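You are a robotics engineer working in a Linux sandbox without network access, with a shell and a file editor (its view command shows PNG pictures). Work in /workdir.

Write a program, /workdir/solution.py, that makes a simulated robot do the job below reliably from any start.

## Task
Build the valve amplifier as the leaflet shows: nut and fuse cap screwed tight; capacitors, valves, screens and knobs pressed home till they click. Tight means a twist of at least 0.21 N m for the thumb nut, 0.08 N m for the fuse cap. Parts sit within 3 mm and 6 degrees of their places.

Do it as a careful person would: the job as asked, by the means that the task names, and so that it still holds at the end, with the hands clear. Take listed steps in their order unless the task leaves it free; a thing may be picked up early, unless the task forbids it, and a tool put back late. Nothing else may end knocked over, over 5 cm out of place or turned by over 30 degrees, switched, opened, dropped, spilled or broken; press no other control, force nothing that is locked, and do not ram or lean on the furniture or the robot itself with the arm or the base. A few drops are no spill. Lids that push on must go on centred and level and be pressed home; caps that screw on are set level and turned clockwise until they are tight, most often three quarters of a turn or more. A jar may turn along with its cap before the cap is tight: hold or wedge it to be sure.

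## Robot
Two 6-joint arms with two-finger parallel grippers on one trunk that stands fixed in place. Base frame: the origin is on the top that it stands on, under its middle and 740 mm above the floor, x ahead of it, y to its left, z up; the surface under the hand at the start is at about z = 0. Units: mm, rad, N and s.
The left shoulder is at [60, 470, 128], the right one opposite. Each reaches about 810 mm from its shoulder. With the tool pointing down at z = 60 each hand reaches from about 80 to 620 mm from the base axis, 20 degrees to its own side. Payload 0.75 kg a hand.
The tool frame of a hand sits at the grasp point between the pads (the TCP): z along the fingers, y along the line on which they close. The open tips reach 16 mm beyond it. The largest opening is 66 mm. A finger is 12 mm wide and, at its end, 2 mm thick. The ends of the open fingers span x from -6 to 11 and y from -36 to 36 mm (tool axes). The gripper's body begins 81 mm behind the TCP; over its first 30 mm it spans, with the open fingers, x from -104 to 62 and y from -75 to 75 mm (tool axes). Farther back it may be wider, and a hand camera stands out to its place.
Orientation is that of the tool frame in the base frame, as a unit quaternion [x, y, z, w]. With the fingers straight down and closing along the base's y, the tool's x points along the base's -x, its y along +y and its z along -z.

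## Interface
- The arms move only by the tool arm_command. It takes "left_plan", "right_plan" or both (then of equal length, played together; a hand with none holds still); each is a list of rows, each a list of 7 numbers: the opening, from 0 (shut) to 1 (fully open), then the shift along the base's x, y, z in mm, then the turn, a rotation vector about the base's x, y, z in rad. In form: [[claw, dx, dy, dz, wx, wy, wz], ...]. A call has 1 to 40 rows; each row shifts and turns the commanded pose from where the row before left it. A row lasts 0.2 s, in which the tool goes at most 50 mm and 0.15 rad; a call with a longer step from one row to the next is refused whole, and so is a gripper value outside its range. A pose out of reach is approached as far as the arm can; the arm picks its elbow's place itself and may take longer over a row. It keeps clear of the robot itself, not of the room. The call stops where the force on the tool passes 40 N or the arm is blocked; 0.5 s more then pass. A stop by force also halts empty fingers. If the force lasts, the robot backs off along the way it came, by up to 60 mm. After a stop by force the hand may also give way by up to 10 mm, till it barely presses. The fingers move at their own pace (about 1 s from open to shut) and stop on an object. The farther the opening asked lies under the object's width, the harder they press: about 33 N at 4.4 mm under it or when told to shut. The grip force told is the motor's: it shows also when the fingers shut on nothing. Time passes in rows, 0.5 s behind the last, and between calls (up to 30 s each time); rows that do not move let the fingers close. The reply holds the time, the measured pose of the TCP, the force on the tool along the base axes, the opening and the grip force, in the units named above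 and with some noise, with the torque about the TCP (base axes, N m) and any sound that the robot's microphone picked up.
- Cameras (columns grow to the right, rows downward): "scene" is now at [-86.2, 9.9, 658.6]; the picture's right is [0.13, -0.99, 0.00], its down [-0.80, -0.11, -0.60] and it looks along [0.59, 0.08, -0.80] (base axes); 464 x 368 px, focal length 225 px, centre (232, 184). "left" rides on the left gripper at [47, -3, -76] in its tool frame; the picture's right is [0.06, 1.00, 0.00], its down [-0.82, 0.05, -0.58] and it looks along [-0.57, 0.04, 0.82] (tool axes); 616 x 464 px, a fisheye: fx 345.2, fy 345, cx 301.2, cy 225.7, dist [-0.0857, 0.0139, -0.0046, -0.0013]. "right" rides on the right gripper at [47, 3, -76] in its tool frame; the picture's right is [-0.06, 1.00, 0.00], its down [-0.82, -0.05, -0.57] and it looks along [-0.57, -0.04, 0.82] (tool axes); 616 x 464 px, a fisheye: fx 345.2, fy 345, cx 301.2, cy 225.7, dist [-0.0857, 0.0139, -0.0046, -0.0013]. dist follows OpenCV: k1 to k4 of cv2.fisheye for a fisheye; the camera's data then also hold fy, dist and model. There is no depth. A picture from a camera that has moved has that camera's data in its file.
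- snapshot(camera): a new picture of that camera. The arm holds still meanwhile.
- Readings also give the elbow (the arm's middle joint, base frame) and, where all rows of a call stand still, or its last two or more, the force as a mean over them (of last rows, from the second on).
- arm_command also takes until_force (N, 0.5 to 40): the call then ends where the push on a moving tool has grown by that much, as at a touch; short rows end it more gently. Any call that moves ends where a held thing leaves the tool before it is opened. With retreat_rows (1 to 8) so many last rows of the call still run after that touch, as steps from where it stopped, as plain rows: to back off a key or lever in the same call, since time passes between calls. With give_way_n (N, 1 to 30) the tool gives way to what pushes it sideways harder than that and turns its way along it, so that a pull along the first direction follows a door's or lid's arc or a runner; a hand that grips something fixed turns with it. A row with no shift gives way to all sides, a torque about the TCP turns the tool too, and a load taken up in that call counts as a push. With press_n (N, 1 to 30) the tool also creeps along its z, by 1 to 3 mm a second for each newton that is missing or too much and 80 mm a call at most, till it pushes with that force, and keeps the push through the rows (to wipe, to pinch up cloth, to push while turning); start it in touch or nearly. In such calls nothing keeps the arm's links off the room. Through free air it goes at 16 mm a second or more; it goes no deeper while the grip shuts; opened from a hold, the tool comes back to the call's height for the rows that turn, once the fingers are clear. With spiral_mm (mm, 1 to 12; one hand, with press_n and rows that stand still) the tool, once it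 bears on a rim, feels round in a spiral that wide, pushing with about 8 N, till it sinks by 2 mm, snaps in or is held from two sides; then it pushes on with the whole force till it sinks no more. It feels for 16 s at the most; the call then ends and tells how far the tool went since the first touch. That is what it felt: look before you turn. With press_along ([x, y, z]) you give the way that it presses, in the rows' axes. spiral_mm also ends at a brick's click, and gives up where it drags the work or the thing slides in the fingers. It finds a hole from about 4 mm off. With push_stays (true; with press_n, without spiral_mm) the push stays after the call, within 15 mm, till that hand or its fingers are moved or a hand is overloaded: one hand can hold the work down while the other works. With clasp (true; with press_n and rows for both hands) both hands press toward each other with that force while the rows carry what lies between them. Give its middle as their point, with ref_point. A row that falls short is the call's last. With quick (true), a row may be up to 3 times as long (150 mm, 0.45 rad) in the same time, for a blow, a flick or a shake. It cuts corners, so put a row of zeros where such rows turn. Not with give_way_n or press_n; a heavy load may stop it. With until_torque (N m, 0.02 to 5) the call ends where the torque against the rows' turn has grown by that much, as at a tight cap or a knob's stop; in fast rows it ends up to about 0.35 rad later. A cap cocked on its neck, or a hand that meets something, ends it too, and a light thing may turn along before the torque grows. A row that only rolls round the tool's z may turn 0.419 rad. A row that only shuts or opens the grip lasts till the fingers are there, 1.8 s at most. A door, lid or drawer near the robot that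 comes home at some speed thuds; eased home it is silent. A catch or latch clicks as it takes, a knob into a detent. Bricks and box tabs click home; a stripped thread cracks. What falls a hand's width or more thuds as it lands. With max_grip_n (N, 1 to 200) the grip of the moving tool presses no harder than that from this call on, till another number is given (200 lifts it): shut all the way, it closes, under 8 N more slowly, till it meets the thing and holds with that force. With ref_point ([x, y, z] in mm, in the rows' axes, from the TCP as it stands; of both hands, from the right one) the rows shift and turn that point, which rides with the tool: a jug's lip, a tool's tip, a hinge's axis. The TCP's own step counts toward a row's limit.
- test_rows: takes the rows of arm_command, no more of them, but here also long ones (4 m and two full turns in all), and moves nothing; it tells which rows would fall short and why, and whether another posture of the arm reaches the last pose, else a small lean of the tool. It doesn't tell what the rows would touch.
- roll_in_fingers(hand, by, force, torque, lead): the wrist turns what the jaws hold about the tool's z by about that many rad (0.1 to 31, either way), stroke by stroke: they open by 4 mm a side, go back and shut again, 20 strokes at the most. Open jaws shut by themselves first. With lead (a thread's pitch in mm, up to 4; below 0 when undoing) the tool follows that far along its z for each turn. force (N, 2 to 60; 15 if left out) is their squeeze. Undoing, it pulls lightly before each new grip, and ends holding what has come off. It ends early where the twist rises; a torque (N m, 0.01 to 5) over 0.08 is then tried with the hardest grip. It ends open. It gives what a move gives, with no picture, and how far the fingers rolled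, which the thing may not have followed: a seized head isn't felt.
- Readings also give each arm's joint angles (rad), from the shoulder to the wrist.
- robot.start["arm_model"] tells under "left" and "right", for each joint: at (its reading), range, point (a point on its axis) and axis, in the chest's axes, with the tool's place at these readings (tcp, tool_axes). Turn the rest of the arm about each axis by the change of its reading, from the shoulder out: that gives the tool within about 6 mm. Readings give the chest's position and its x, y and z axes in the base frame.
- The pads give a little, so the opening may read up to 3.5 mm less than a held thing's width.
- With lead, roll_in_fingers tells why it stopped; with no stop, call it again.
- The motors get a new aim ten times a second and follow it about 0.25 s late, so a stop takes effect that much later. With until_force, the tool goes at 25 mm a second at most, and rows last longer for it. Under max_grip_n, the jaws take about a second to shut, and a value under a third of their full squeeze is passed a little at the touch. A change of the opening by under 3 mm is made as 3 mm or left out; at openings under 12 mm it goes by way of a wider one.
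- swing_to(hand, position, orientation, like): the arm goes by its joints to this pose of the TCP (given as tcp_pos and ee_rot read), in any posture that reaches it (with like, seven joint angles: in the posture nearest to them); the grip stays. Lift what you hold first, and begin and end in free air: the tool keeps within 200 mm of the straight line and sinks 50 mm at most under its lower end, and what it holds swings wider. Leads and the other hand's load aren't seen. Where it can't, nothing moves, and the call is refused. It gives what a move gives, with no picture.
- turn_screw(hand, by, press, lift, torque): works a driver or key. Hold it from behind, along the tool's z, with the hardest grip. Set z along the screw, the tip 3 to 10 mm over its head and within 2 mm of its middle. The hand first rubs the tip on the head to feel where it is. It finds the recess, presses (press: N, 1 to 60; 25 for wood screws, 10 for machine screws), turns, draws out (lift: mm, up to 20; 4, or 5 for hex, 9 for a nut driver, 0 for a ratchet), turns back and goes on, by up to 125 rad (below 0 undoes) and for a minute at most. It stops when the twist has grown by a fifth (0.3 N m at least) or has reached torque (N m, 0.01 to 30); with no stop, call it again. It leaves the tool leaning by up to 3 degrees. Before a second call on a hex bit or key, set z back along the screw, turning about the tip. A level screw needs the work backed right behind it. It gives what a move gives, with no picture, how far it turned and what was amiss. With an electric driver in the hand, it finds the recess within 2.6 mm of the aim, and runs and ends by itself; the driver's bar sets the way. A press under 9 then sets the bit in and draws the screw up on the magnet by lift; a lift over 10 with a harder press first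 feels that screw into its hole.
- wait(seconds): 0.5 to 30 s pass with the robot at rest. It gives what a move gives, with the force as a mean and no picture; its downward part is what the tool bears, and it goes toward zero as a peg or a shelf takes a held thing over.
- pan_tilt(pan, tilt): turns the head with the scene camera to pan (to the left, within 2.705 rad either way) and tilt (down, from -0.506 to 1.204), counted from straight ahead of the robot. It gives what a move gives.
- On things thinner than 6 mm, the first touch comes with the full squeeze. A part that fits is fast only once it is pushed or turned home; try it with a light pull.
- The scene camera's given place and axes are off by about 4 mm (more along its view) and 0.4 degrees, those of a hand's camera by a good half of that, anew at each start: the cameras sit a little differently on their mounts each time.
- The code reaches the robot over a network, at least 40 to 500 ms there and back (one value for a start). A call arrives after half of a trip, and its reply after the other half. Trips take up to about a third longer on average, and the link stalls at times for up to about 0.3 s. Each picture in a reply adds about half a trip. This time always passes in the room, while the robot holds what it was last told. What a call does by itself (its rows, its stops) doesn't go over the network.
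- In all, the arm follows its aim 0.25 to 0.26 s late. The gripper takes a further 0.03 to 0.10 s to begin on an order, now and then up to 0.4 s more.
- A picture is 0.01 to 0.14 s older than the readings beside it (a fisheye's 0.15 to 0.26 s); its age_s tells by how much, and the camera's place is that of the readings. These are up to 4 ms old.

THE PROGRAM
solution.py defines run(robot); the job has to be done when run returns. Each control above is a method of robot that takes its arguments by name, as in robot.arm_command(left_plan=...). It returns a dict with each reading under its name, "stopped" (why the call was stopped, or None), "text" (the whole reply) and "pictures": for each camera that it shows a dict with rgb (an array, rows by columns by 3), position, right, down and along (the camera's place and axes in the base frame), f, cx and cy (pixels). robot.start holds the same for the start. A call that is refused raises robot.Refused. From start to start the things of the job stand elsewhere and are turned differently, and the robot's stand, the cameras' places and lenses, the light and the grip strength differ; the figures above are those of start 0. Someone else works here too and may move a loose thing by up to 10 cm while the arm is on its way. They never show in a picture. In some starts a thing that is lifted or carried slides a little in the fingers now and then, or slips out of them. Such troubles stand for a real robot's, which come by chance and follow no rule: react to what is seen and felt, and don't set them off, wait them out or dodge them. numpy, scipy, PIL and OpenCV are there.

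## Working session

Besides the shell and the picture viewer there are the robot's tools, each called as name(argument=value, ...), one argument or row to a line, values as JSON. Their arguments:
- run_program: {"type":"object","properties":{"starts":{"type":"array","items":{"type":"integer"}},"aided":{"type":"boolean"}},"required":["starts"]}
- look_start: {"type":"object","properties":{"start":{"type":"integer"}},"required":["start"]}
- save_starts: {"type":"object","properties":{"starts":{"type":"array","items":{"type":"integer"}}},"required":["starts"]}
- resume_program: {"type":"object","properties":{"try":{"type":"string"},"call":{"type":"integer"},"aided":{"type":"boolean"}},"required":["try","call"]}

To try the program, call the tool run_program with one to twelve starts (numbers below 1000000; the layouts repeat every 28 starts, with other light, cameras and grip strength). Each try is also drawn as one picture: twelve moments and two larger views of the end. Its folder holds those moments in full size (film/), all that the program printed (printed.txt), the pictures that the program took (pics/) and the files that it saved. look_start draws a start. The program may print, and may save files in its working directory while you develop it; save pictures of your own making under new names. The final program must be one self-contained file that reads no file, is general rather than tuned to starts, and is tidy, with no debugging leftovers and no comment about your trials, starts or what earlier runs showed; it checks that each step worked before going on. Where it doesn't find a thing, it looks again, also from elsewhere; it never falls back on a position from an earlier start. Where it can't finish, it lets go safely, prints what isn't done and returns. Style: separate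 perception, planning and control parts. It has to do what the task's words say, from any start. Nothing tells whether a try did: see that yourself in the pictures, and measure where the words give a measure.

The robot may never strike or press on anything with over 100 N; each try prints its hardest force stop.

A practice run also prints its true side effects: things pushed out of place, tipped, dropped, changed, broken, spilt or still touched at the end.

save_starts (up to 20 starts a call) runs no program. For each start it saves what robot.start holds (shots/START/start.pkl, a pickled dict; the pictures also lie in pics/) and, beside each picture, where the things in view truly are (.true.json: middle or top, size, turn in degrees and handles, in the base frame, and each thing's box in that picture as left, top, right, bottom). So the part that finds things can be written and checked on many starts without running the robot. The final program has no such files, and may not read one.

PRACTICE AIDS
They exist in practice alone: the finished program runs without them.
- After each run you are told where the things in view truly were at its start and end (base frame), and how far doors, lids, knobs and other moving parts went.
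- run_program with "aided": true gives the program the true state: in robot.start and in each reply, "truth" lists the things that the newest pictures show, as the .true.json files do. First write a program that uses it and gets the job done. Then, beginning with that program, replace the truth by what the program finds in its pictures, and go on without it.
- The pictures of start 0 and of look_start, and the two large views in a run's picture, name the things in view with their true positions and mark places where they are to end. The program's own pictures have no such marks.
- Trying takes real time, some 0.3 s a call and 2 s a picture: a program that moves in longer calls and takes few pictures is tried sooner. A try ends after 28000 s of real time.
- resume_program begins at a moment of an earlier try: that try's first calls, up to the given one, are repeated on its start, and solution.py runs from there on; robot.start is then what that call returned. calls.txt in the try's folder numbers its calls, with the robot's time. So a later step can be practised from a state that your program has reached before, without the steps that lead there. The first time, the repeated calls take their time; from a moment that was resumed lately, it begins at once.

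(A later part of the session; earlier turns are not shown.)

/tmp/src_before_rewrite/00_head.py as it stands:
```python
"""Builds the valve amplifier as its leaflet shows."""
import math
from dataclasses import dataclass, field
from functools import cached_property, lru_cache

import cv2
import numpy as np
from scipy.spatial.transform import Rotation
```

View /workdir/v/a.png

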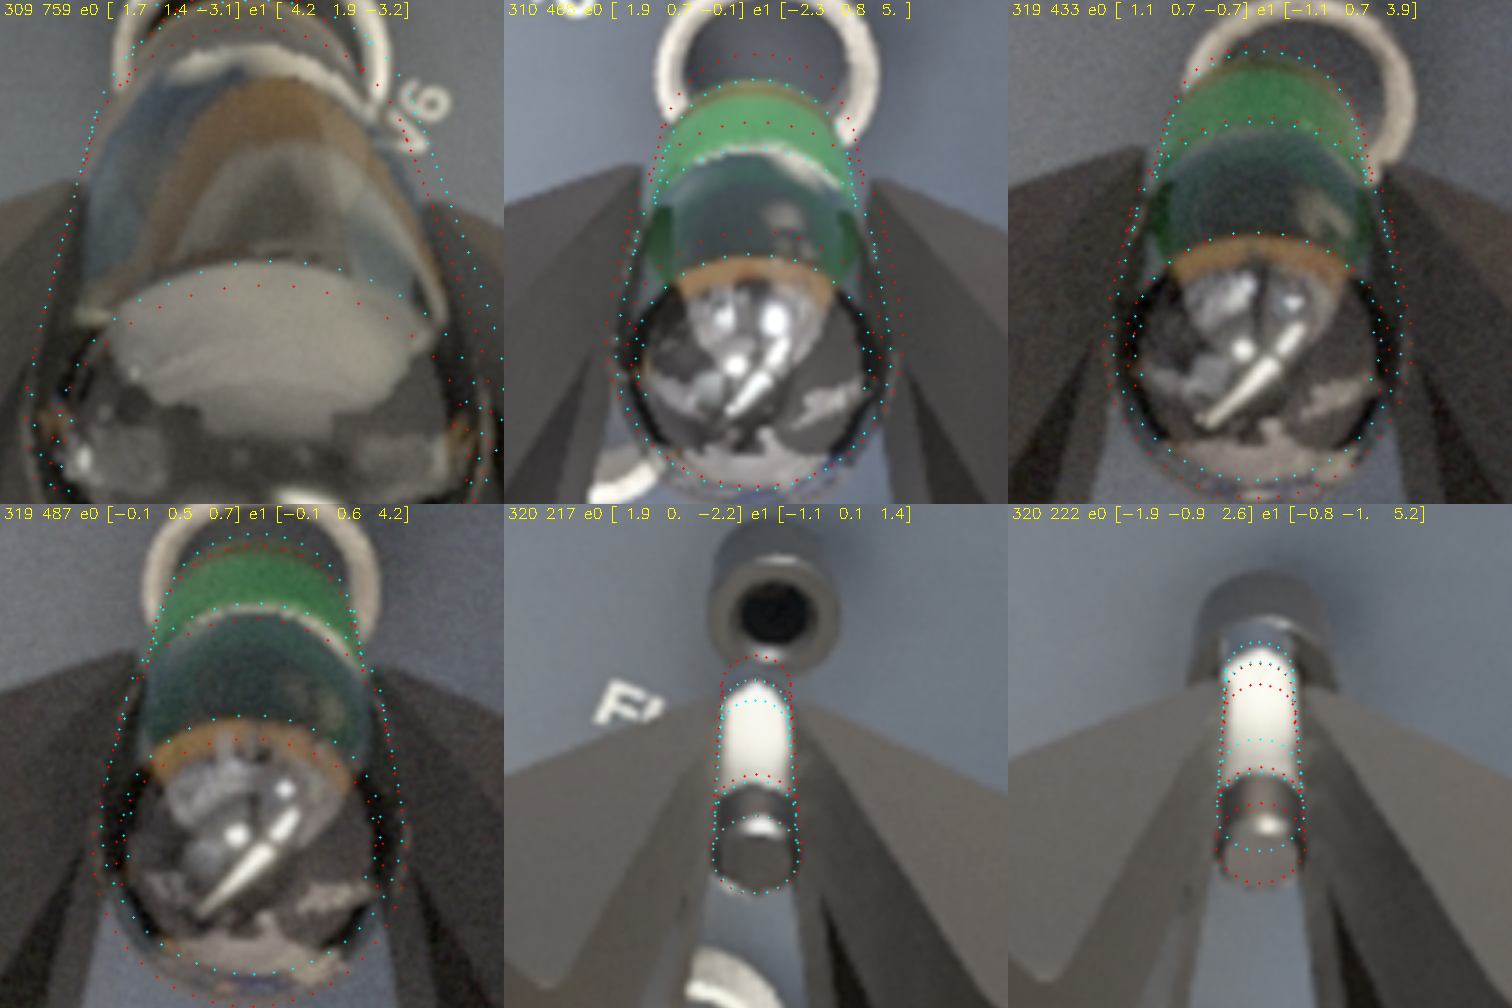

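```bash
cd /workdir/dev; wc -l src/*; cat src/00_head.py src/05_kit.py src/06_parts.py
```

```text
     9 src/00_head.py
    22 src/05_kit.py
   169 src/06_parts.py
   146 src/10_geometry.py
   194 src/20_pictures.py
   228 src/22_chassis.py
    25 src/24_table.py
   271 src/26_parts.py
    77 src/27_edges.py
   234 src/30_room.py
   188 src/32_moves.py
   239 src/40_hand.py
   173 src/50_scout.py
   291 src/60_handling.py
    88 src/70_build.py
  2354 total
"""Builds the valve amplifier as its leaflet shows."""
import math
from contextlib import suppress
from dataclasses import dataclass
from functools import cached_property, lru_cache

import cv2
import numpy as np
from scipy.spatial.transform import Rotation


# =====================================================================================================
# The kit and the hands (mm). The chassis frame has x from V1 to V6, y towards the back, z up from the table.
# =====================================================================================================

DECK = 40.0
DECK_HALF = (160.0, 100.0)
RIM_TOP = 49.0
BOLT, BOLT_TOP, PAD_RADIUS = (-108.0, 60.0), 92.0, 30.5
FUSE_HOLDER, HOLDER_TOP = (117.5, 62.0), 58.0
VALVE_RINGS = {"V1": (-134.0, -6.0, 12.0, 14.9), "V2": (-80.0, -6.0, 9.4, 12.0), "V3": (-28.0, -6.0, 9.4, 12.0),
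               "V4": (24.0, -6.0, 9.4, 12.0), "V5": (79.0, -6.0, 13.9, 16.9), "V6": (135.0, -6.0, 13.9, 16.9)}
CLIP_RINGS = {"C1": (-20.0, 62.0, 16.5), "C2": (45.0, 62.0, 16.5)}
DIALS, DIAL_RADIUS, SHAFT_TOP = {"GAIN": (-70.0, -66.0), "TONE": (0.0, -66.0), "LEVEL": (70.0, -66.0)}, 17.0, 52.0
LEAFLET_SIZE, LEAFLET_LEAN = (420.0, 300.0), math.radians(30)

SIDES = ("left", "right")
MAX_GAP = 66.0
TIP, TIP_EDGES, PAD = 16.0, np.array([-6.0, 11.0]), np.array([3.0, 0.0, 9.5])
CAMERA_MOUNTS = {"left": ((-28.10, -26.45, 83.60), (47.0, -2.8, -75.75)),
                 "right": ((-26.88, -28.53, 90.17), (47.0, 2.8, -75.75))}

(PLAIN, WARM, WOOD, BLUE, GREEN, GREENISH, RED, REDDISH, ORANGE, YELLOW, BRASS, BAND, GREY, DARK, SHADE, LIT, SMOKY, SILVER,
 MIRROR, METAL, GLASS) = range(21)
STANDING, LYING, UPSIDE_DOWN = "standing", "lying", "upside down"


@dataclass(frozen=True)
class Kind:
    """A kind of part: a body of revolution that is built of cylinders (from, to, radius, look), foot first.

    Its sharp edges are the outlines of its walls (from, to, radius), of its rims (height, radius) and of a valve's dome.
    """

    name: str
    height: float
    radius: float
    key: int
    usually: str
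    pieces: tuple
    walls: tuple = ()
    rims: tuple = ()
    upright: tuple = ()

    def guise(self, standing):
        """The look that it is first spotted by, and its pieces; a standing valve shows mainly its silvered dome."""
        return (SILVER, self.upright) if standing and self.upright else (self.key, self.pieces)


def valve(name, height, radius, colour, base, plate):
    dome = height - 0.5 * radius
    return Kind(name, height, radius, colour, LYING,
                ((0, 16, base, colour), (2, 5, base + 0.05, BAND if colour == SMOKY else PLAIN), (16, height - 9, plate, SMOKY),
                 (height - 9, height - 3, plate, PLAIN), (18, height - 2, radius, GLASS)),
                ((0, 16, base), (14 + 0.7 * radius, height - radius, radius), (height - 9.5, height - 6, 0.8 * radius)),
                ((-0.5, 0.97 * base), (14 + 0.7 * radius, radius), (height - 9, 0.85 * radius)),
                ((0, 5, base, PLAIN), (5, 16, base, {GREEN: GREENISH, RED: REDDISH, SMOKY: SHADE}[colour]), (16, dome - 4, radius, PLAIN),
                 (dome - 1, dome + 1, 0.83 * radius, SILVER)))


def knob(name, colour):
    return Kind(name, 19.5, 11.6, colour, STANDING, ((0, 14.5, 11.6, SHADE), (14.5, 19.5, 11.5, colour), (19, 19.6, 2.5, LIT)),
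                ((0, 19.5, 11.5),), ((1.5, 11.4), (13.9, 11.5), (19.7, 10.4)))


TRANSFORMER = Kind("ring transformer", 30, 29, ORANGE, STANDING,
                   ((0, 30, 28.4, ORANGE), (10, 20, 29, PLAIN), (-0.1, 30.1, 3.1, SHADE)),
                   ((4, 26, 28.4), (0, 30, 20)), ((29.5, 3.4), (11.2, 29), (19.5, 28.5), (28.5, 27.5)))
DISC = Kind("clamp disc", 11, 24, GREY, STANDING, ((0, 3, 24, METAL), (3, 11, 10.8, METAL), (-0.1, 11.1, 3.1, SHADE)),
            ((0, 3, 24), (3, 11, 10.6)), ((2.5, 23.9), (11, 10.6), (10.6, 3.4)))
NUT = Kind("thumb nut", 14, 14, YELLOW, STANDING, ((0, 14, 13.8, BRASS), (-0.1, 14.1, 2.8, SHADE)),
           ((0, 14, 13.8),), ((3.8, 13.5), (14.7, 13.3), (14.7, 3.2)))
FUSE = Kind("fuse", 32, 3.2, GREY, STANDING, ((0, 32, 3.15, METAL), (6, 26, 3.2, GREY)),
            ((0, 32, 3.15),), ((1, 3.15), (7, 3.15), (26, 3.15), (32.5, 3.15)))
FUSE_CAP = Kind("fuse cap", 27, 11, SMOKY, STANDING, ((0, 27, 11, DARK), (26, 27.1, 7.3, GREY)),
                ((0, 27, 11),), ((1.5, 11), (27, 10.3), (27, 7.1)))
CAPACITOR = Kind("capacitor", 46, 15, BLUE, LYING, ((0, 45.6, 15, BLUE), (45, 46, 12, METAL)),
                 ((0, 46, 15),), ((0.5, 15), (46, 14), (46.3, 11.7)))
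SCREEN = Kind("valve screen", 52, 14.5, GREY, LYING, ((0, 52, 14.5, METAL), (-0.1, 1, 12.5, DARK), (51, 52.1, 4.5, DARK)),
              ((0, 52, 14.5),), ((1, 14.5), (0, 12.5), (52, 14.5), (52, 5.4)))
GREEN_VALVE = valve("green valve", 46, 10, GREEN, 9.0, 6.0)
RED_VALVE = valve("red valve", 62, 13, RED, 11.4, 7.5)
BLACK_VALVE = valve("black valve", 80, 15.5, SMOKY, 13.4, 9.5)
RED_KNOB, BLUE_KNOB, YELLOW_KNOB = knob("red knob", RED), knob("blue knob", BLUE), knob("yellow knob", YELLOW)
FUSE_STAND = Kind("fuse stand", 36, 15, GREY, STANDING,
                  ((0, 14.9, 15, PLAIN), (14, 15, 14, MIRROR), (15, 35.5, 3.2, PLAIN), (35.5, 36, 3.15, GREY)),
                  ((0, 15, 15), (15, 36, 3.15)), ((0, 15), (15, 15), (30, 3.15), (36, 3.15)))
STAND_TOP, FUSE_IN_STAND = 15.0, 4.0
EMPTY_STAND = Kind("empty fuse stand", STAND_TOP, 15, PLAIN, STANDING, ())
TUBES = (CAPACITOR, SCREEN)
KIT = {TRANSFORMER: 1, DISC: 1, NUT: 1, FUSE_STAND: 1, FUSE_CAP: 1, CAPACITOR: 2, GREEN_VALVE: 3, SCREEN: 3,
       RED_VALVE: 1, BLACK_VALVE: 2, RED_KNOB: 1, BLUE_KNOB: 1, YELLOW_KNOB: 1}


@dataclass(eq=False)
class Part:
    """A part's pose, with how well it fits the pictures, how much of it they show and how sure its way round is."""

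    kind: Kind
    foot: np.ndarray
    axis: np.ndarray
    fit: float = 0.0
    view: float = 0.0
    way_round: float = 0.0

    @classmethod
    def at(cls, kind, frame):
        return cls(kind, frame[:3, 3], frame[:3, 2])

    @property
    def middle(self):
        return self.foot + self.axis * self.kind.height / 2

    @property
    def state(self):
        return STANDING if self.axis[2] > 0.7 else UPSIDE_DOWN if self.axis[2] < -0.7 else LYING

    @property
    def heading(self):
        return math.atan2(self.axis[1], self.axis[0])

    @property
    def level(self):
        """The height of what it rests on."""
        return self.middle[2] - (self.kind.radius if self.state == LYING else self.kind.height / 2)

    @property
    def top(self):
        return 2 * self.middle[2] - self.level

    @property
    def core(self):
        """Points along its axis that lie a radius or more from its ends."""
        return self.middle + np.linspace(-1, 1, 5)[:, None] * self.axis * max(self.kind.height / 2 - self.kind.radius, 0)

    @property
    def frame(self):
        """A frame at its foot with z along its axis; if it lies, x points straight down."""
        first, second = square_to(self.axis)
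        return pose(np.column_stack([second, -first, self.axis]), self.foot)

    def reversed(self):
        return Part(self.kind, self.foot + self.axis * self.kind.height, -self.axis, self.fit, self.view, -self.way_round)

    def cylinders(self):
        """Rows of middle, axis, radius and half height."""
        kind = self.kind
        pieces = kind.pieces if kind in (DISC, FUSE_STAND) else [(0, kind.height, kind.radius, PLAIN)]
        return [(*(self.foot + self.axis * (low + high) / 2), *self.axis, radius, (high - low) / 2) for low, high, radius, _ in pieces]


SLIDE, PRESS, SCREW = "slide", "press", "screw"
LEAD_IN, PITCH = 4.5, 1.0


@dataclass(frozen=True)
class Seat:
    """A step of the leaflet: a part's place on the chassis, and the heights of its foot on the way there.

    Above `clear` it is free to move sideways, at `entry` it meets the narrow fit, and at `home` it is to stay.
    What is screwed on is tight at `torque`, and is tried with each of the `trials` (N m).
    """

    name: str
    kind: Kind
    at: tuple
    clear: float
    entry: float
    home: float
    way: str
    torque: float = 0.0
    trials: tuple = ()

    def frame(self, chassis, height):
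        return shifted(chassis, chassis[:3, :3] @ [*self.at[:2], height])


STEPS = (
    Seat("transformer", TRANSFORMER, BOLT, BOLT_TOP, BOLT_TOP, DECK, SLIDE),
    Seat("clamp disc", DISC, BOLT, BOLT_TOP, BOLT_TOP, DECK + 30, SLIDE),
    Seat("thumb nut", NUT, BOLT, BOLT_TOP, BOLT_TOP, DECK + 41, SCREW, 0.21, (0.15, 0.22, 0.27, 0.33)),
    Seat("fuse", FUSE, FUSE_HOLDER, HOLDER_TOP, HOLDER_TOP, DECK, SLIDE),
    Seat("fuse cap", FUSE_CAP, FUSE_HOLDER, DECK + 32, HOLDER_TOP, DECK + 10, SCREW, 0.08, (0.1, 0.16)),
    *(Seat(name, CAPACITOR, CLIP_RINGS[name], RIM_TOP, RIM_TOP, DECK, PRESS) for name in ("C1", "C2")),
    *(Seat(name, GREEN_VALVE, VALVE_RINGS[name], RIM_TOP, RIM_TOP, DECK, PRESS) for name in ("V2", "V3", "V4")),
    *(Seat("screen " + name, SCREEN, VALVE_RINGS[name], DECK + 46, RIM_TOP, DECK, PRESS) for name in ("V2", "V3", "V4")),
    Seat("V1", RED_VALVE, VALVE_RINGS["V1"], RIM_TOP, RIM_TOP, DECK, PRESS),
    *(Seat(name, BLACK_VALVE, VALVE_RINGS[name], RIM_TOP, RIM_TOP, DECK, PRESS) for name in ("V5", "V6")),
    *(Seat(name, kind, DIALS[name], SHAFT_TOP, SHAFT_TOP, DECK + 1, PRESS)
      for name, kind in (("GAIN", RED_KNOB), ("TONE", BLUE_KNOB), ("LEVEL", YELLOW_KNOB))))
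```

```bash
cd /workdir/dev; cat src/60_handling.py
```

```text
# =====================================================================================================
# Control: handling one part
# =====================================================================================================

class Carry:
    """One hand's work on one part: it takes the part and leaves it at a stop on the table."""

    def __init__(self, scout, source, move):
        self.scout, self.room, self.rig = scout, scout.room, scout.rig
        self.source, self.move, self.kind = source, move, move.grip.kind
        self.hand = self.rig.use(move.side)
        self.held, self.in_seat = None, False

    @property
    def part(self):
        return Part.at(self.kind, self.hand.tool @ self.held)

    @property
    def gripped(self):
        return -4.5 < self.hand.gap - self.move.grip.width < 2.5

    def check_grip(self):
        note('gap', self.hand.gap, 'of', self.move.grip.width)
        if not self.gripped:
            raise Trouble(f"the {self.kind.name} is not in the fingers")

    def reach_down(self):
        """Lowers the open fingers on either side of the part."""
        hand, stance = self.hand, self.move.take.tool
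        above = shifted(stance, UP * (self.source.top + 9 - lowest_tip(stance)))
        hand.claw = self.move.take.opening / MAX_GAP
        hand.come_over(above, 20)
        for _ in range(2):
            hand.settle(above, 1.8, 4)
            met = hand.correct(shifted(stance, UP * 6), until_force=20) or hand.correct(stance, 30)
            miss = step_between(hand.tool, stance)
            note('at', bool(met), miss[:3], hand.force)
            if not met and (np.hypot(*miss[:2]) > 1.8 or miss[2] < -1.5):
                met = hand.correct(stance, 30)
                note('at', bool(met), step_between(hand.tool, stance)[:3], hand.force)
            if not met:
                return
            hand.go(above)
        raise Trouble(f"the fingers do not get down beside the {self.kind.name}")

    def take(self):
        hand = self.hand
        self.reach_down()
        hand.shut(VARIANT('fuse grip', (20, 200)) if self.kind is FUSE else 200)
        self.check_grip()
        self.room.parts.remove(self.source)
        held = inverse(hand.tool) @ payload(self.source).frame
        self.held = nudged(held, np.r_[0, -held[1, 3], 0, turn_between(held[:3, 2], unit(held[:3, 2] * [1, 0, 1]))])
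        note('taken', held[:3, 3], held[:3, 2] * 57.3, held=self.held, kind=self.kind.name)
        hand.load = self.move.grip.load
        if self.source.kind is FUSE_STAND:
            self.room.parts.append(Part(EMPTY_STAND, self.source.foot, UP))
            hand.rise(22, 20.0)
        hand.rise(45)
        self.check_grip()

    def let_go(self, opening):
        height = 45 if self.held is None else self.part.top + 28 - lowest_tip(self.hand.tool)
        self.hand.load, self.held = NO_BALLS, None
        self.hand.open_to(opening)
        self.hand.rise(height)

    def set_down(self, stop, stance):
        hand = self.hand
        goal = aligned(stance.tool, self.held, payload(stop).foot, stop.axis)
        hand.come_over(shifted(goal, UP * 25), 20)
        self.check_grip()
        hand.settle(shifted(goal, UP * 14), 1 if self.kind is FUSE else 4, 4)
        for _ in range(3):
            hand.touch_down(hand.tool[2, 3] - goal[2, 3] + 22)
            note('touch', 'z off', hand.tool[2, 3] - goal[2, 3], hand.force)
            if hand.tool[2, 3] - goal[2, 3] < 4.5:
                break
        self.check_grip()
        self.room.parts.append(Part(stop.kind, np.r_[self.part.foot[:2], stop.foot[2]], stop.axis, way_round=1.0))
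        self.let_go(stance.opening)

    def deliver(self):
        self.set_down(self.move.stop, self.move.leave)

    def back_out(self):
        """After a trouble: puts back what is still in the fingers, gets the hand clear and looks for what was lost."""
        if self.held is not None and self.gripped and not self.in_seat:
            with suppress(Trouble):
                self.hand.rise(30)
                self.set_down(self.source, self.move.take)
                return
        lost, place = self.held is not None and not self.in_seat, self.hand.tool[:3, 3]
        self.let_go(self.move.leave.opening if self.in_seat else self.move.take.opening)
        if lost:
            self.scout.search(self.kind, place, Scout.NEAR)


class Fitting(Carry):
    """A carry that ends with the part made fast in its seat."""

    PECKS = ((0, 0), (0, 0), (0.9, 0.5), (-0.9, 0.5), (0, -1.0))
    TIP_MIDDLE = np.array([3.5, 0.0, TIP])

    def __init__(self, scout, source, move, seat):
        super().__init__(scout, source, move)
        self.seat, self.chassis, self.aside = seat, self.room.calibration.chassis, np.zeros(2)

    @property
    def offset(self):
        """How far the part's foot is beside its seat, in the chassis's axes, and its height."""
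        return carry(inverse(self.seat.frame(self.chassis, 0)), self.part.foot)

    def goal(self, height, aside=(0, 0)):
        """The tool pose that puts the part's foot at this height over its seat."""
        frame = self.seat.frame(self.chassis, height)
        return aligned(self.move.leave.tool, self.held, carry(frame, [*(self.aside + aside), 0]), frame[:3, 2])

    def look(self):
        """Sees in one picture how the part sits in the fingers and where the chassis is; tells whether it was made out."""
        picture = self.hand.look()
        self.held = fit_held(picture, self.hand.tool, self.kind, self.held)
        chassis = self.scout.chassis_seen(picture, self.part, 16)
        if chassis is not None:
            self.chassis = chassis
        return chassis is not None

    def hover(self):
        self.hand.come_over(self.goal(self.seat.clear + 34), 10)
        self.hand.correct(self.goal(self.seat.clear + 16), rest=3)
        self.check_grip()
        return self.look()

    def has_sunk(self):
        """Whether the part has gone into its seat; where the arm's feel leaves a doubt, a picture decides."""
        depth = self.seat.entry - self.offset[2]
        note('peck', self.offset - UP * self.seat.entry, 57.3 * (self.part.axis @ self.chassis[:3, :3])[:2], self.hand.force, self.hand.gap)
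        self.check_grip()
        if depth > 1.5 and (depth < 5.5 or self.hand.force[2] > 10):
            self.look()
            note('seen', self.offset - UP * self.seat.entry)
        return self.seat.entry - self.offset[2] > 2.3

    def enter(self):
        """Tries to get the part into its seat, by light pecks and then by feeling round; tells whether it went in."""
        hand, seat = self.hand, self.seat
        if seat.clear > seat.entry:
            hand.settle(self.goal(seat.clear + 6), 1.2, 3)
            hand.correct(self.goal(seat.entry + 9), 40, until_force=20)
            note('over', self.offset - UP * seat.entry, hand.force)
            if self.offset[2] > seat.entry + 15:
                return False
        for aside in self.PECKS:
            hand.settle(self.goal(seat.entry + 4, aside), 0.7, 2)
            hand.correct(self.goal(seat.entry - 7, aside), 12)
            if self.has_sunk():
                return True
            hand.go(self.goal(seat.entry + 8))
        hand.settle(self.goal(seat.entry + 4), 0.7, 2)
        note('SPIRAL')
        hand.feel()
        return self.has_sunk()

    def deliver(self):
        self.rig.latched = False
        for _ in range(2):
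            if not self.hover():
                self.scout.find_chassis_again(self.hand, self.kind, self.held)
                self.chassis = self.room.calibration.chassis
                self.hover()
            if self.enter():
                break
            self.hand.go(self.goal(self.seat.clear + 25))
        else:
            raise Trouble(f"the {self.kind.name} does not go into its place")
        self.in_seat, self.aside = True, self.offset[:2]
        {SLIDE: self.slide_home, PRESS: self.press_home, SCREW: self.screw_tight}[self.seat.way]()
        self.hand.send(self.hand.still(2))  # note
        note('picture', self.hand.look() and 'after')
        self.room.filled.append(self.seat)

    def slide_home(self):
        for push in (0, 6):
            self.hand.go(self.goal(self.seat.home - 2), 25, push=push)
            note('down', self.offset - UP * self.seat.home, self.hand.force, self.hand.gap)
            if self.offset[2] < self.seat.home + 5:
                return self.let_go(self.move.leave.opening)
        raise Trouble(f"the {self.kind.name} does not go all the way down")

    def push(self, place, forces):
        """Pushes straight down at a tool pose, harder and harder, till the part snaps in; then eases off."""
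        def level():
            return shifted(place, UP * (self.hand.tool[2, 3] - place[2, 3]))

        for force in forces:
            if self.rig.latched:
                break
            self.hand.go(level(), 25, 3, force)
            note('push', force, step_between(place, self.hand.tool)[:3], self.hand.force, self.hand.gap)
        self.hand.go(level())

    def press_home(self):
        """Presses with the part in the fingers as hard as they hold it, then if need be with their tips on its top."""
        hand, seat = self.hand, self.seat
        home = self.goal(seat.home)
        hand.go(shifted(home, -2 * UP), 25)
        note('down', self.offset - UP * seat.home, hand.force, hand.gap)
        self.push(home, range(8, 27 if self.kind.upright else 15 if self.kind is SCREEN else 21, 6))
        self.let_go(self.move.leave.opening)
        if not self.rig.latched:
            note('ON TOP')
            top = carry(seat.frame(self.chassis, seat.home + self.kind.height), [*self.aside, 0])
            on_top = pose(home[:3, :3], top - home[:3, :3] @ self.TIP_MIDDLE)
            hand.open_to(max(self.kind.radius, 12))
            hand.settle(shifted(on_top, 12 * UP), 1, 3)
            hand.correct(shifted(on_top, -2 * UP), 15)
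            note('down', step_between(on_top, hand.tool)[:3], hand.force, hand.gap)
            self.push(on_top, (14, 20, 26, 31, 36))
            hand.rise(30)
        if not self.rig.latched:
            raise Trouble(f"the {self.kind.name} does not click home")

    def resists(self, end):
        """Whether the part stands up to its torque, tried in slow turns."""
        reached = 0.0
        for torque in self.seat.trials:
            before = self.hand.posture[5]  # note
            if self.hand.roll_to(end) < 0.05 or not self.hand.twist(0.22, 0.02, torque):
                note('slow', torque, 'passed')
                break
            note('slow', torque, 'by %.3f' % abs(self.hand.posture[5] - before), self.hand.force, self.offset, self.hand.gap)
            reached = torque
        return reached > self.seat.torque

    def stroke(self, end, step):
        """Bears on the part and turns it till the last joint is near this angle; tells whether it got tight before."""
        hand = self.hand
        hand.go(shifted(hand.tool, -UP), push=5)
        for _ in range(4):
            met = hand.roll_to(end) > 0.3 and hand.twist(hand.roll_to(end) - 0.25, step, 0.1)
            note('rolled', met, hand.force, self.offset, hand.gap)
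            if not (met and self.gripped):
                break
            if self.resists(end):
                return self.gripped
        return False

    def regrip(self, start, height):
        """Opens, rolls the wrist back and grips the part anew, centred on where the camera sees it; tells whether it is there."""
        hand, grip = self.hand, self.move.grip
        frame = self.seat.frame(self.chassis, height)
        frame[:2, 3] = self.part.foot[:2]
        hand.claw = (grip.width + 12) / MAX_GAP
        hand.send(hand.still(2) + hand.roll_rows(hand.roll_to(start)) + hand.still(3))
        picture = hand.look()
        chassis = self.scout.chassis_seen(picture, Part.at(self.kind, frame), 16)
        if chassis is not None:
            self.chassis, frame = chassis, self.seat.frame(chassis, height)
        guess = frame  # note
        frame, sharpness = fit_edges(picture, self.kind, frame, np.diag([1.2, 1.2, 0.5, 0, 0, 0])[:3], frame[:3, 3])
        note('centre', sharpness, frame[:3, 3] - guess[:3, 3], 'from hand', frame[:3, 3] - self.part.foot)
        hand.settle(aligned(hand.tool, inverse(grip.tool), frame[:3, 3], frame[:3, 2]), 0.6, 2)
        hand.shut()
        self.held = inverse(hand.tool) @ frame
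        note('regrip', hand.gap, self.held[:3, 3])
        return self.gripped

    def screw_tight(self):
        hand, seat = self.hand, self.seat
        start, end = free_roll(self.room, hand.arm, hand.tool)
        needed, turned = 2 * math.pi * (seat.entry - LEAD_IN - seat.home) / PITCH, 0.0
        note('roll range', float(start), float(end))
        for _ in range(30):
            before, tight = hand.posture[5], False
            with suppress(Trouble):
                tight = self.stroke(end, 0.3 if turned + hand.roll_to(end) < 0.8 * needed else 0.12)
            turned += abs(hand.posture[5] - before)
            note('turned', float(turned), tight)
            if tight and (turned > 0.7 * needed or self.offset[2] < seat.home + 1.2):
                note('TIGHT', float(turned))
                hand.go(hand.tool)
                return self.let_go(self.move.leave.opening)
            if turned > 2 * needed:
                break
            height = seat.home + max(needed - turned, 0) * PITCH / (2 * math.pi)
            if not (self.regrip(start, height) or self.regrip(start, height)):
                self.in_seat = False
                raise Trouble(f"the {self.kind.name} has come off its thread")
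        raise Trouble(f"the {self.kind.name} does not get tight")
```

```bash
cd /workdir/dev; cat src/70_build.py
```

```text
# =====================================================================================================
# The job
# =====================================================================================================

class Builder:
    """Works through the leaflet's steps, in their order."""

    MOST_CARRIES, MOST_TROUBLES = 14, 6

    def __init__(self, robot):
        self.rig = Rig(robot)
        self.scout = Scout(self.rig)

    def choose(self, seat, near, shunned):
        """The nearest part for a seat that a hand gets at, with its next carry."""
        room = self.rig.room
        if not room.loose(seat.kind):
            self.scout.search(seat.kind, near, Scout.EVERYWHERE)
        loose = sorted(room.loose(seat.kind), key=lambda part: np.linalg.norm(part.middle - near))
        for part in loose:
            move = MovePlanner(room, part, seat, shunned).plan()
            if move:
                return part, move
        room.parts = [part for part in room.parts if part not in loose]
        raise Trouble(f"no {seat.kind.name} is to be seen where a hand gets at it")

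    def confirm(self, part, move, seat, shunned):
        """The part as seen from close by with the hand that is to take it, and the carry planned anew for that."""
        for _ in range(3):
            side, part = move.side, self.scout.inspect(part, move)
            move = MovePlanner(self.rig.room, part, seat, shunned, side).plan()
            if move is None:
                raise Trouble(f"no hand gets at the {seat.kind.name}")
            if move.side == side:
                break
        return part, move

    def do(self, seat):
        """Brings a part to a seat and makes it fast there; after a trouble it starts over, with another grip."""
        near, shunned, troubles = seat.frame(self.rig.calibration.chassis, 0)[:3, 3], [], []
        for _ in range(self.MOST_CARRIES):
            move = job = None
            try:
                part, move = self.choose(seat, near, shunned)
                near = part.middle
                part, move = self.confirm(part, move, seat, shunned)
                note('plan', move.side, move.grip.slant, float(move.cost), move.take.opening - move.grip.width, part.middle, part.axis, '->', move.stop and (move.stop.middle, move.stop.state))
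                job = Carry(self.scout, part, move) if move.stop else Fitting(self.scout, part, move, seat)
                job.take()
                job.deliver()
                if not move.stop:
                    return
                near = move.stop.middle
            except Trouble as trouble:
                note('TROUBLE', trouble)
                note('picture', job and job.hand.look() and 'trouble')
                troubles.append(trouble)
                if move and (job or part in self.rig.room.parts):
                    shunned.append((move.side, move.grip.slant))
                if job:
                    job.back_out()
                if len(troubles) == self.MOST_TROUBLES or (job and job.in_seat):
                    raise
        raise Trouble(f"the {seat.kind.name} does not get to its place")

    def build(self):
        undone = list(STEPS)
        try:
            self.scout.survey()
            note('stock', len(self.rig.room.parts))
            while undone:
                note('=====', undone[0].name)
                self.do(undone[0])
                undone.pop(0)
            print("The amplifier is built.")
        except Trouble as trouble:
            note('GIVEN UP', trouble)
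            print(f"Stopped, since {trouble}. Not done: {', '.join(seat.name for seat in undone)}.")
        for hand in self.rig.hands.values():
            with suppress(Trouble):
                if self.rig.room:
                    hand.park()


def run(robot):
    Builder(robot).build()
```

```bash
cd /workdir/dev; cat src/40_hand.py
```

```text
# =====================================================================================================
# Control: one hand
# =====================================================================================================

class Trouble(Exception):
    """Something has not worked out."""


class Hand:
    """Moves one arm in calibrated coordinates and keeps its latest readings."""

    ROW_SHIFT, ROW_TURN, ROW_SWING, ROW_ROLL = 45.0, 0.14, 0.13, 0.4
    PLAY = np.radians([0.18, 0.55, 0.45, 0.18, 0.22, 0.18])
    STIFFNESS = np.array([43.0, 265.0, 227.0, 78.0, 37.0, 10.4]) * 1000    # N mm per rad

    def __init__(self, rig, side):
        self.rig, self.side = rig, side
        self.model = rig.calibration
        self.arm = self.model.arms[side]
        self.take_readings(rig.robot.start)
        self.aim, self.strain, self.sag = self.read_pose, np.zeros(6), np.zeros(6)
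        self.claw, self.load, self.balance = 1.0, NO_BALLS, 1.0

    def take_readings(self, reply):
        side = self.side
        rough = np.array(reply[side + "_joint angles"], float)[[0, 1, 3, 4, 5, 6]]
        self.joints = self.arm.refine(rough, np.array(reply[side + "_tcp_pos"], float))
        self.read_pose = self.arm.forward(self.joints)
        self.force = np.array(reply[side + "_ft_force"], float)
        self.gap = float(reply[side + "_finger_gap"])

    @property
    def tool(self):
        """The true pose of the tool."""
        return self.model.tool(self.side, self.joints)

    @property
    def posture(self):
        return self.model.true_joints(self.side, self.joints)

    @property
    def parking(self):
        return pose(hand_turn(math.pi), self.arm.shoulder + [220, 0, 130])

    def as_read(self, tool):
        """What the readings would tell with the tool truly at this pose."""
        joints = self.arm.solve(tool)
        if np.isnan(joints).any():
            return tool @ inverse(self.tool) @ self.read_pose
        return self.arm.forward(self.model.read_joints(self.side, joints))

    def rows_through(self, poses, pace=1.0):
        """Rows that start gently and lead from the first of these commanded poses through the others."""
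        steps = np.array([step_between(a, b) for a, b in zip(poses, poses[1:])])
        swings = np.nan_to_num(np.abs(np.diff(self.arm.solve(np.array(poses))[:, 1:3], axis=0))).max(1)
        lengths = np.max([np.linalg.norm(steps[:, :3], axis=1) / self.ROW_SHIFT,
                          np.linalg.norm(steps[:, 3:], axis=1) / self.ROW_TURN, swings / self.ROW_SWING], 0) + 1e-9
        ends = np.cumsum(lengths)
        marks = np.cumsum(np.minimum(0.35 * np.arange(1, ends[-1] / pace + 4), pace))
        marks = marks[:np.searchsorted(marks, ends[-1]) + 1]
        rows, here = [], poses[0]
        for mark in marks * ends[-1] / marks[-1]:
            i = min(np.searchsorted(ends, mark), len(steps) - 1)
            there = nudged(poses[i], steps[i] * (1 - (ends[i] - mark) / lengths[i]))
            rows.append(np.r_[self.claw, step_between(here, there)])
            here = there
        return rows

    def roll_rows(self, angle, step=ROW_ROLL):
        """Rows that turn the tool about its own axis, clockwise as seen from behind."""
        count = math.ceil(abs(angle) / step + 1e-9)
        return [np.r_[self.claw, 0, 0, 0, self.aim[:3, 2] * angle / count]] * count

    def still(self, count):
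        return [np.r_[self.claw, np.zeros(6)]] * count

    def send(self, rows, **options):
        """Plays the rows; tells why they were stopped, if they were."""
        while rows:
            now, rows = rows[:40], rows[40:]
            reply = self.rig.call("arm_command", **{self.side + "_plan": [row.tolist() for row in now]}, **options)
            aims = [self.aim]
            for row in now:
                aims.append(nudged(aims[-1], row[1:]))
            for change in np.nan_to_num(np.diff(self.arm.solve(np.array(aims)), axis=0)):
                self.strain = np.clip(self.strain + change, -self.PLAY, self.PLAY)
            self.aim = aims[-1]
            if "row's line" in reply["text"]:
                way = unit(step_between(aims[0], aims[-1])[:3])
                self.aim = shifted(self.aim, way * (step_between(self.aim, self.read_pose)[:3] @ way))
                break
            if reply["stopped"] or "out of reach" in reply["text"] or "press_n" in options:
                self.aim, self.strain = self.read_pose, np.zeros(6)
                break
        if "left the tool" in reply["text"]:
            raise Trouble("the part has slipped out of the fingers")
        return reply["stopped"]

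    def move(self, tool):
        self.send(self.rows_through([self.aim, self.as_read(tool)]))

    def go(self, goal, speed=60.0, rest=2, push=0.0, **options):
        """Goes straight to a goal, first taking up the play of the joints that turn back.

        The joints are soft: with a push, in N straight down, the command leads by just what they give under it.
        """
        wanted, pace = self.as_read(goal), speed / 5 / self.ROW_SHIFT
        joints = self.arm.solve(wanted)
        if np.isnan(joints + self.arm.solve(self.aim)).any():
            return self.send(self.rows_through([self.aim, wanted], pace) + self.still(rest), **options)
        _, points, axes = self.arm.chain(self.posture)
        give = np.cross(axes, goal[:3, 3] - points) @ (-UP * push) / self.STIFFNESS
        change = joints + give - self.joints
        play = (np.sign(change) * self.PLAY - self.strain) * np.minimum(np.abs(change) / self.PLAY, 1)
        taut = self.arm.forward(self.arm.solve(self.aim) + play)
        end = self.arm.forward(joints + give + self.sag + self.strain + play)
        return self.send(self.rows_through([self.aim, taut]) + self.rows_through([taut, end], pace) + self.still(rest), **options)

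    def correct(self, goal, speed=60.0, rest=2, **options):
        """Goes to a goal from rest in free air, allowing for how far the arm now hangs off its command."""
        self.sag = np.nan_to_num(self.arm.solve(self.aim) - self.joints - self.strain)
        return self.go(goal, speed, rest, **options)

    def settle(self, goal, sideways, upwards):
        """Corrects in free air until the tool is within so many mm of the goal, or comes no nearer."""
        for _ in range(5):
            miss = step_between(self.tool, goal)
            if np.hypot(*miss[:2]) < sideways and abs(miss[2]) < upwards and np.linalg.norm(miss[3:]) < 0.02:
                break
            self.correct(shifted(goal, -UP * miss[2] * (abs(miss[2]) < upwards)))
        note('   settled', _, step_between(self.tool, goal)[:3], np.degrees(step_between(self.tool, goal)[3:]))
        if np.linalg.norm(step_between(self.tool, goal)[:3]) > upwards + sideways + 3:
            raise Trouble(f"the {self.side} hand does not get where it is to be")

    def rise(self, height, speed=90.0):
        """Goes straight up, as far as the arm reaches."""
        heights = [h for h in np.arange(height, 10, -5) if self.arm.ease(shifted(self.tool, UP * h)) > -0.1]
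        self.go(shifted(self.tool, UP * max(heights, default=10)), speed, 0)

    def touch_down(self, depth):
        """Lowers the tool slowly, by at most so many mm, till it meets something."""
        self.send(self.rows_through([self.aim, shifted(self.aim, -UP * depth)], 3 / self.ROW_SHIFT), until_force=7.0)

    def feel(self):
        """Feels round in a spiral for the hole that the held part is to go into."""
        down = self.read_pose[:3, :3] @ self.tool[:3, :3].T @ -UP
        self.send(self.still(5), press_n=9, press_along=down.tolist(), spiral_mm=4)

    def roll_to(self, spin):
        """The roll that takes the last joint to this angle."""
        return self.arm.sign * (self.posture[5] - spin)

    def twist(self, angle, step, torque):
        """Rolls clockwise by at most this angle; tells whether it has met this torque."""
        return "torque grew" in (self.send(self.roll_rows(angle, step), until_torque=torque) or "")

    def open_to(self, gap):
        self.claw = min(gap / MAX_GAP, 1.0)
        self.send(self.still(2))

    def shut(self, force=200):
        self.claw = 0.0
        self.send(self.still(3), max_grip_n=force)

    def travel(self, goal, *then, rest=0):
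        """Goes to a posture on a clear path and straight on through further tool poses; if stopped, more warily."""
        balls = hand_balls(max(self.gap, self.claw * MAX_GAP), self.load)
        for margin, pace in ((22, 1.0), (45, 0.6), (70, 0.4)):
            path = transit(self.rig.room, self.arm, self.posture, goal, balls, margin)
            poses = [self.arm.forward(self.model.read_joints(self.side, q)) for q in path] + [self.as_read(tool) for tool in then]
            stopped = self.send(self.rows_through([self.aim] + poses, pace) + self.still(rest))
            if not stopped and np.linalg.norm(self.aim[:3, 3] - poses[-1][:3, 3]) < 15:
                return
            note('TRAVEL STOP', margin)
            self.rise(25, 50.0)
        raise Trouble(f"the {self.side} arm finds no free way")

    def come_over(self, tool, height):
        """Travels to a tool pose by way of one above it."""
        heights = [h for h in np.linspace(height, 0, 5) if self.arm.ease(shifted(tool, UP * h)) > -0.1]
        goal = self.arm.solve(shifted(tool, UP * max(heights, default=0)))
        if np.isnan(goal).any():
            raise Trouble(f"the {self.side} arm does not reach that far")
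        self.travel(goal, tool, rest=2)

    def park(self):
        if np.linalg.norm(self.tool[:3, 3] - self.parking[:3, 3]) > 40:
            self.travel(self.arm.solve(self.parking))

    def look(self):
        picture = Picture(self.rig.call("snapshot", camera=self.side)["pictures"][self.side], self.balance)
        picture.taken = self.side, self.joints, self.gap
        self.rig.place(picture)
        return picture


class Rig:
    """The robot: its calibration, its hands, its head and its ear."""

    def __init__(self, robot):
        self.robot = robot
        self.calibration = Calibration()
        self.room, self.latched = None, False
        self.hands = {side: Hand(self, side) for side in SIDES}

    def call(self, control, **arguments):
        try:
            reply = getattr(self.robot, control)(**arguments)
        except self.robot.Refused as refusal:
            raise Trouble(f"the robot refuses: {refusal}") from refusal
        for side, hand in self.hands.items():
            if side + "_tcp_pos" in reply:
                hand.take_readings(reply)
        sounds = str(reply.get("heard"))
        latest = max(("snap", "click", "pop"), key=sounds.rfind)
        if latest in sounds:
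            self.latched = latest != "pop"
        return reply

    def use(self, side):
        """That hand, with the other one out of its way."""
        for other, hand in self.hands.items():
            if other != side:
                hand.park()
        return self.hands[side]

    def place(self, picture):
        """Gives a hand camera's picture its pose by the present calibration."""
        side, joints, gap = picture.taken
        tool = self.calibration.tool(side, joints)
        picture.place = tool @ self.calibration.mount(side)
        picture.block_fingers(tool, gap)

    def overview(self):
        data = self.call("snapshot", camera="scene")["pictures"]["scene"]
        table = np.stack(np.meshgrid(np.arange(100, 420, 8.0), np.arange(-420, 420, 8.0), [0]), -1).reshape(-1, 3)
        return Picture(data, white_balance(Picture(data), table))
```

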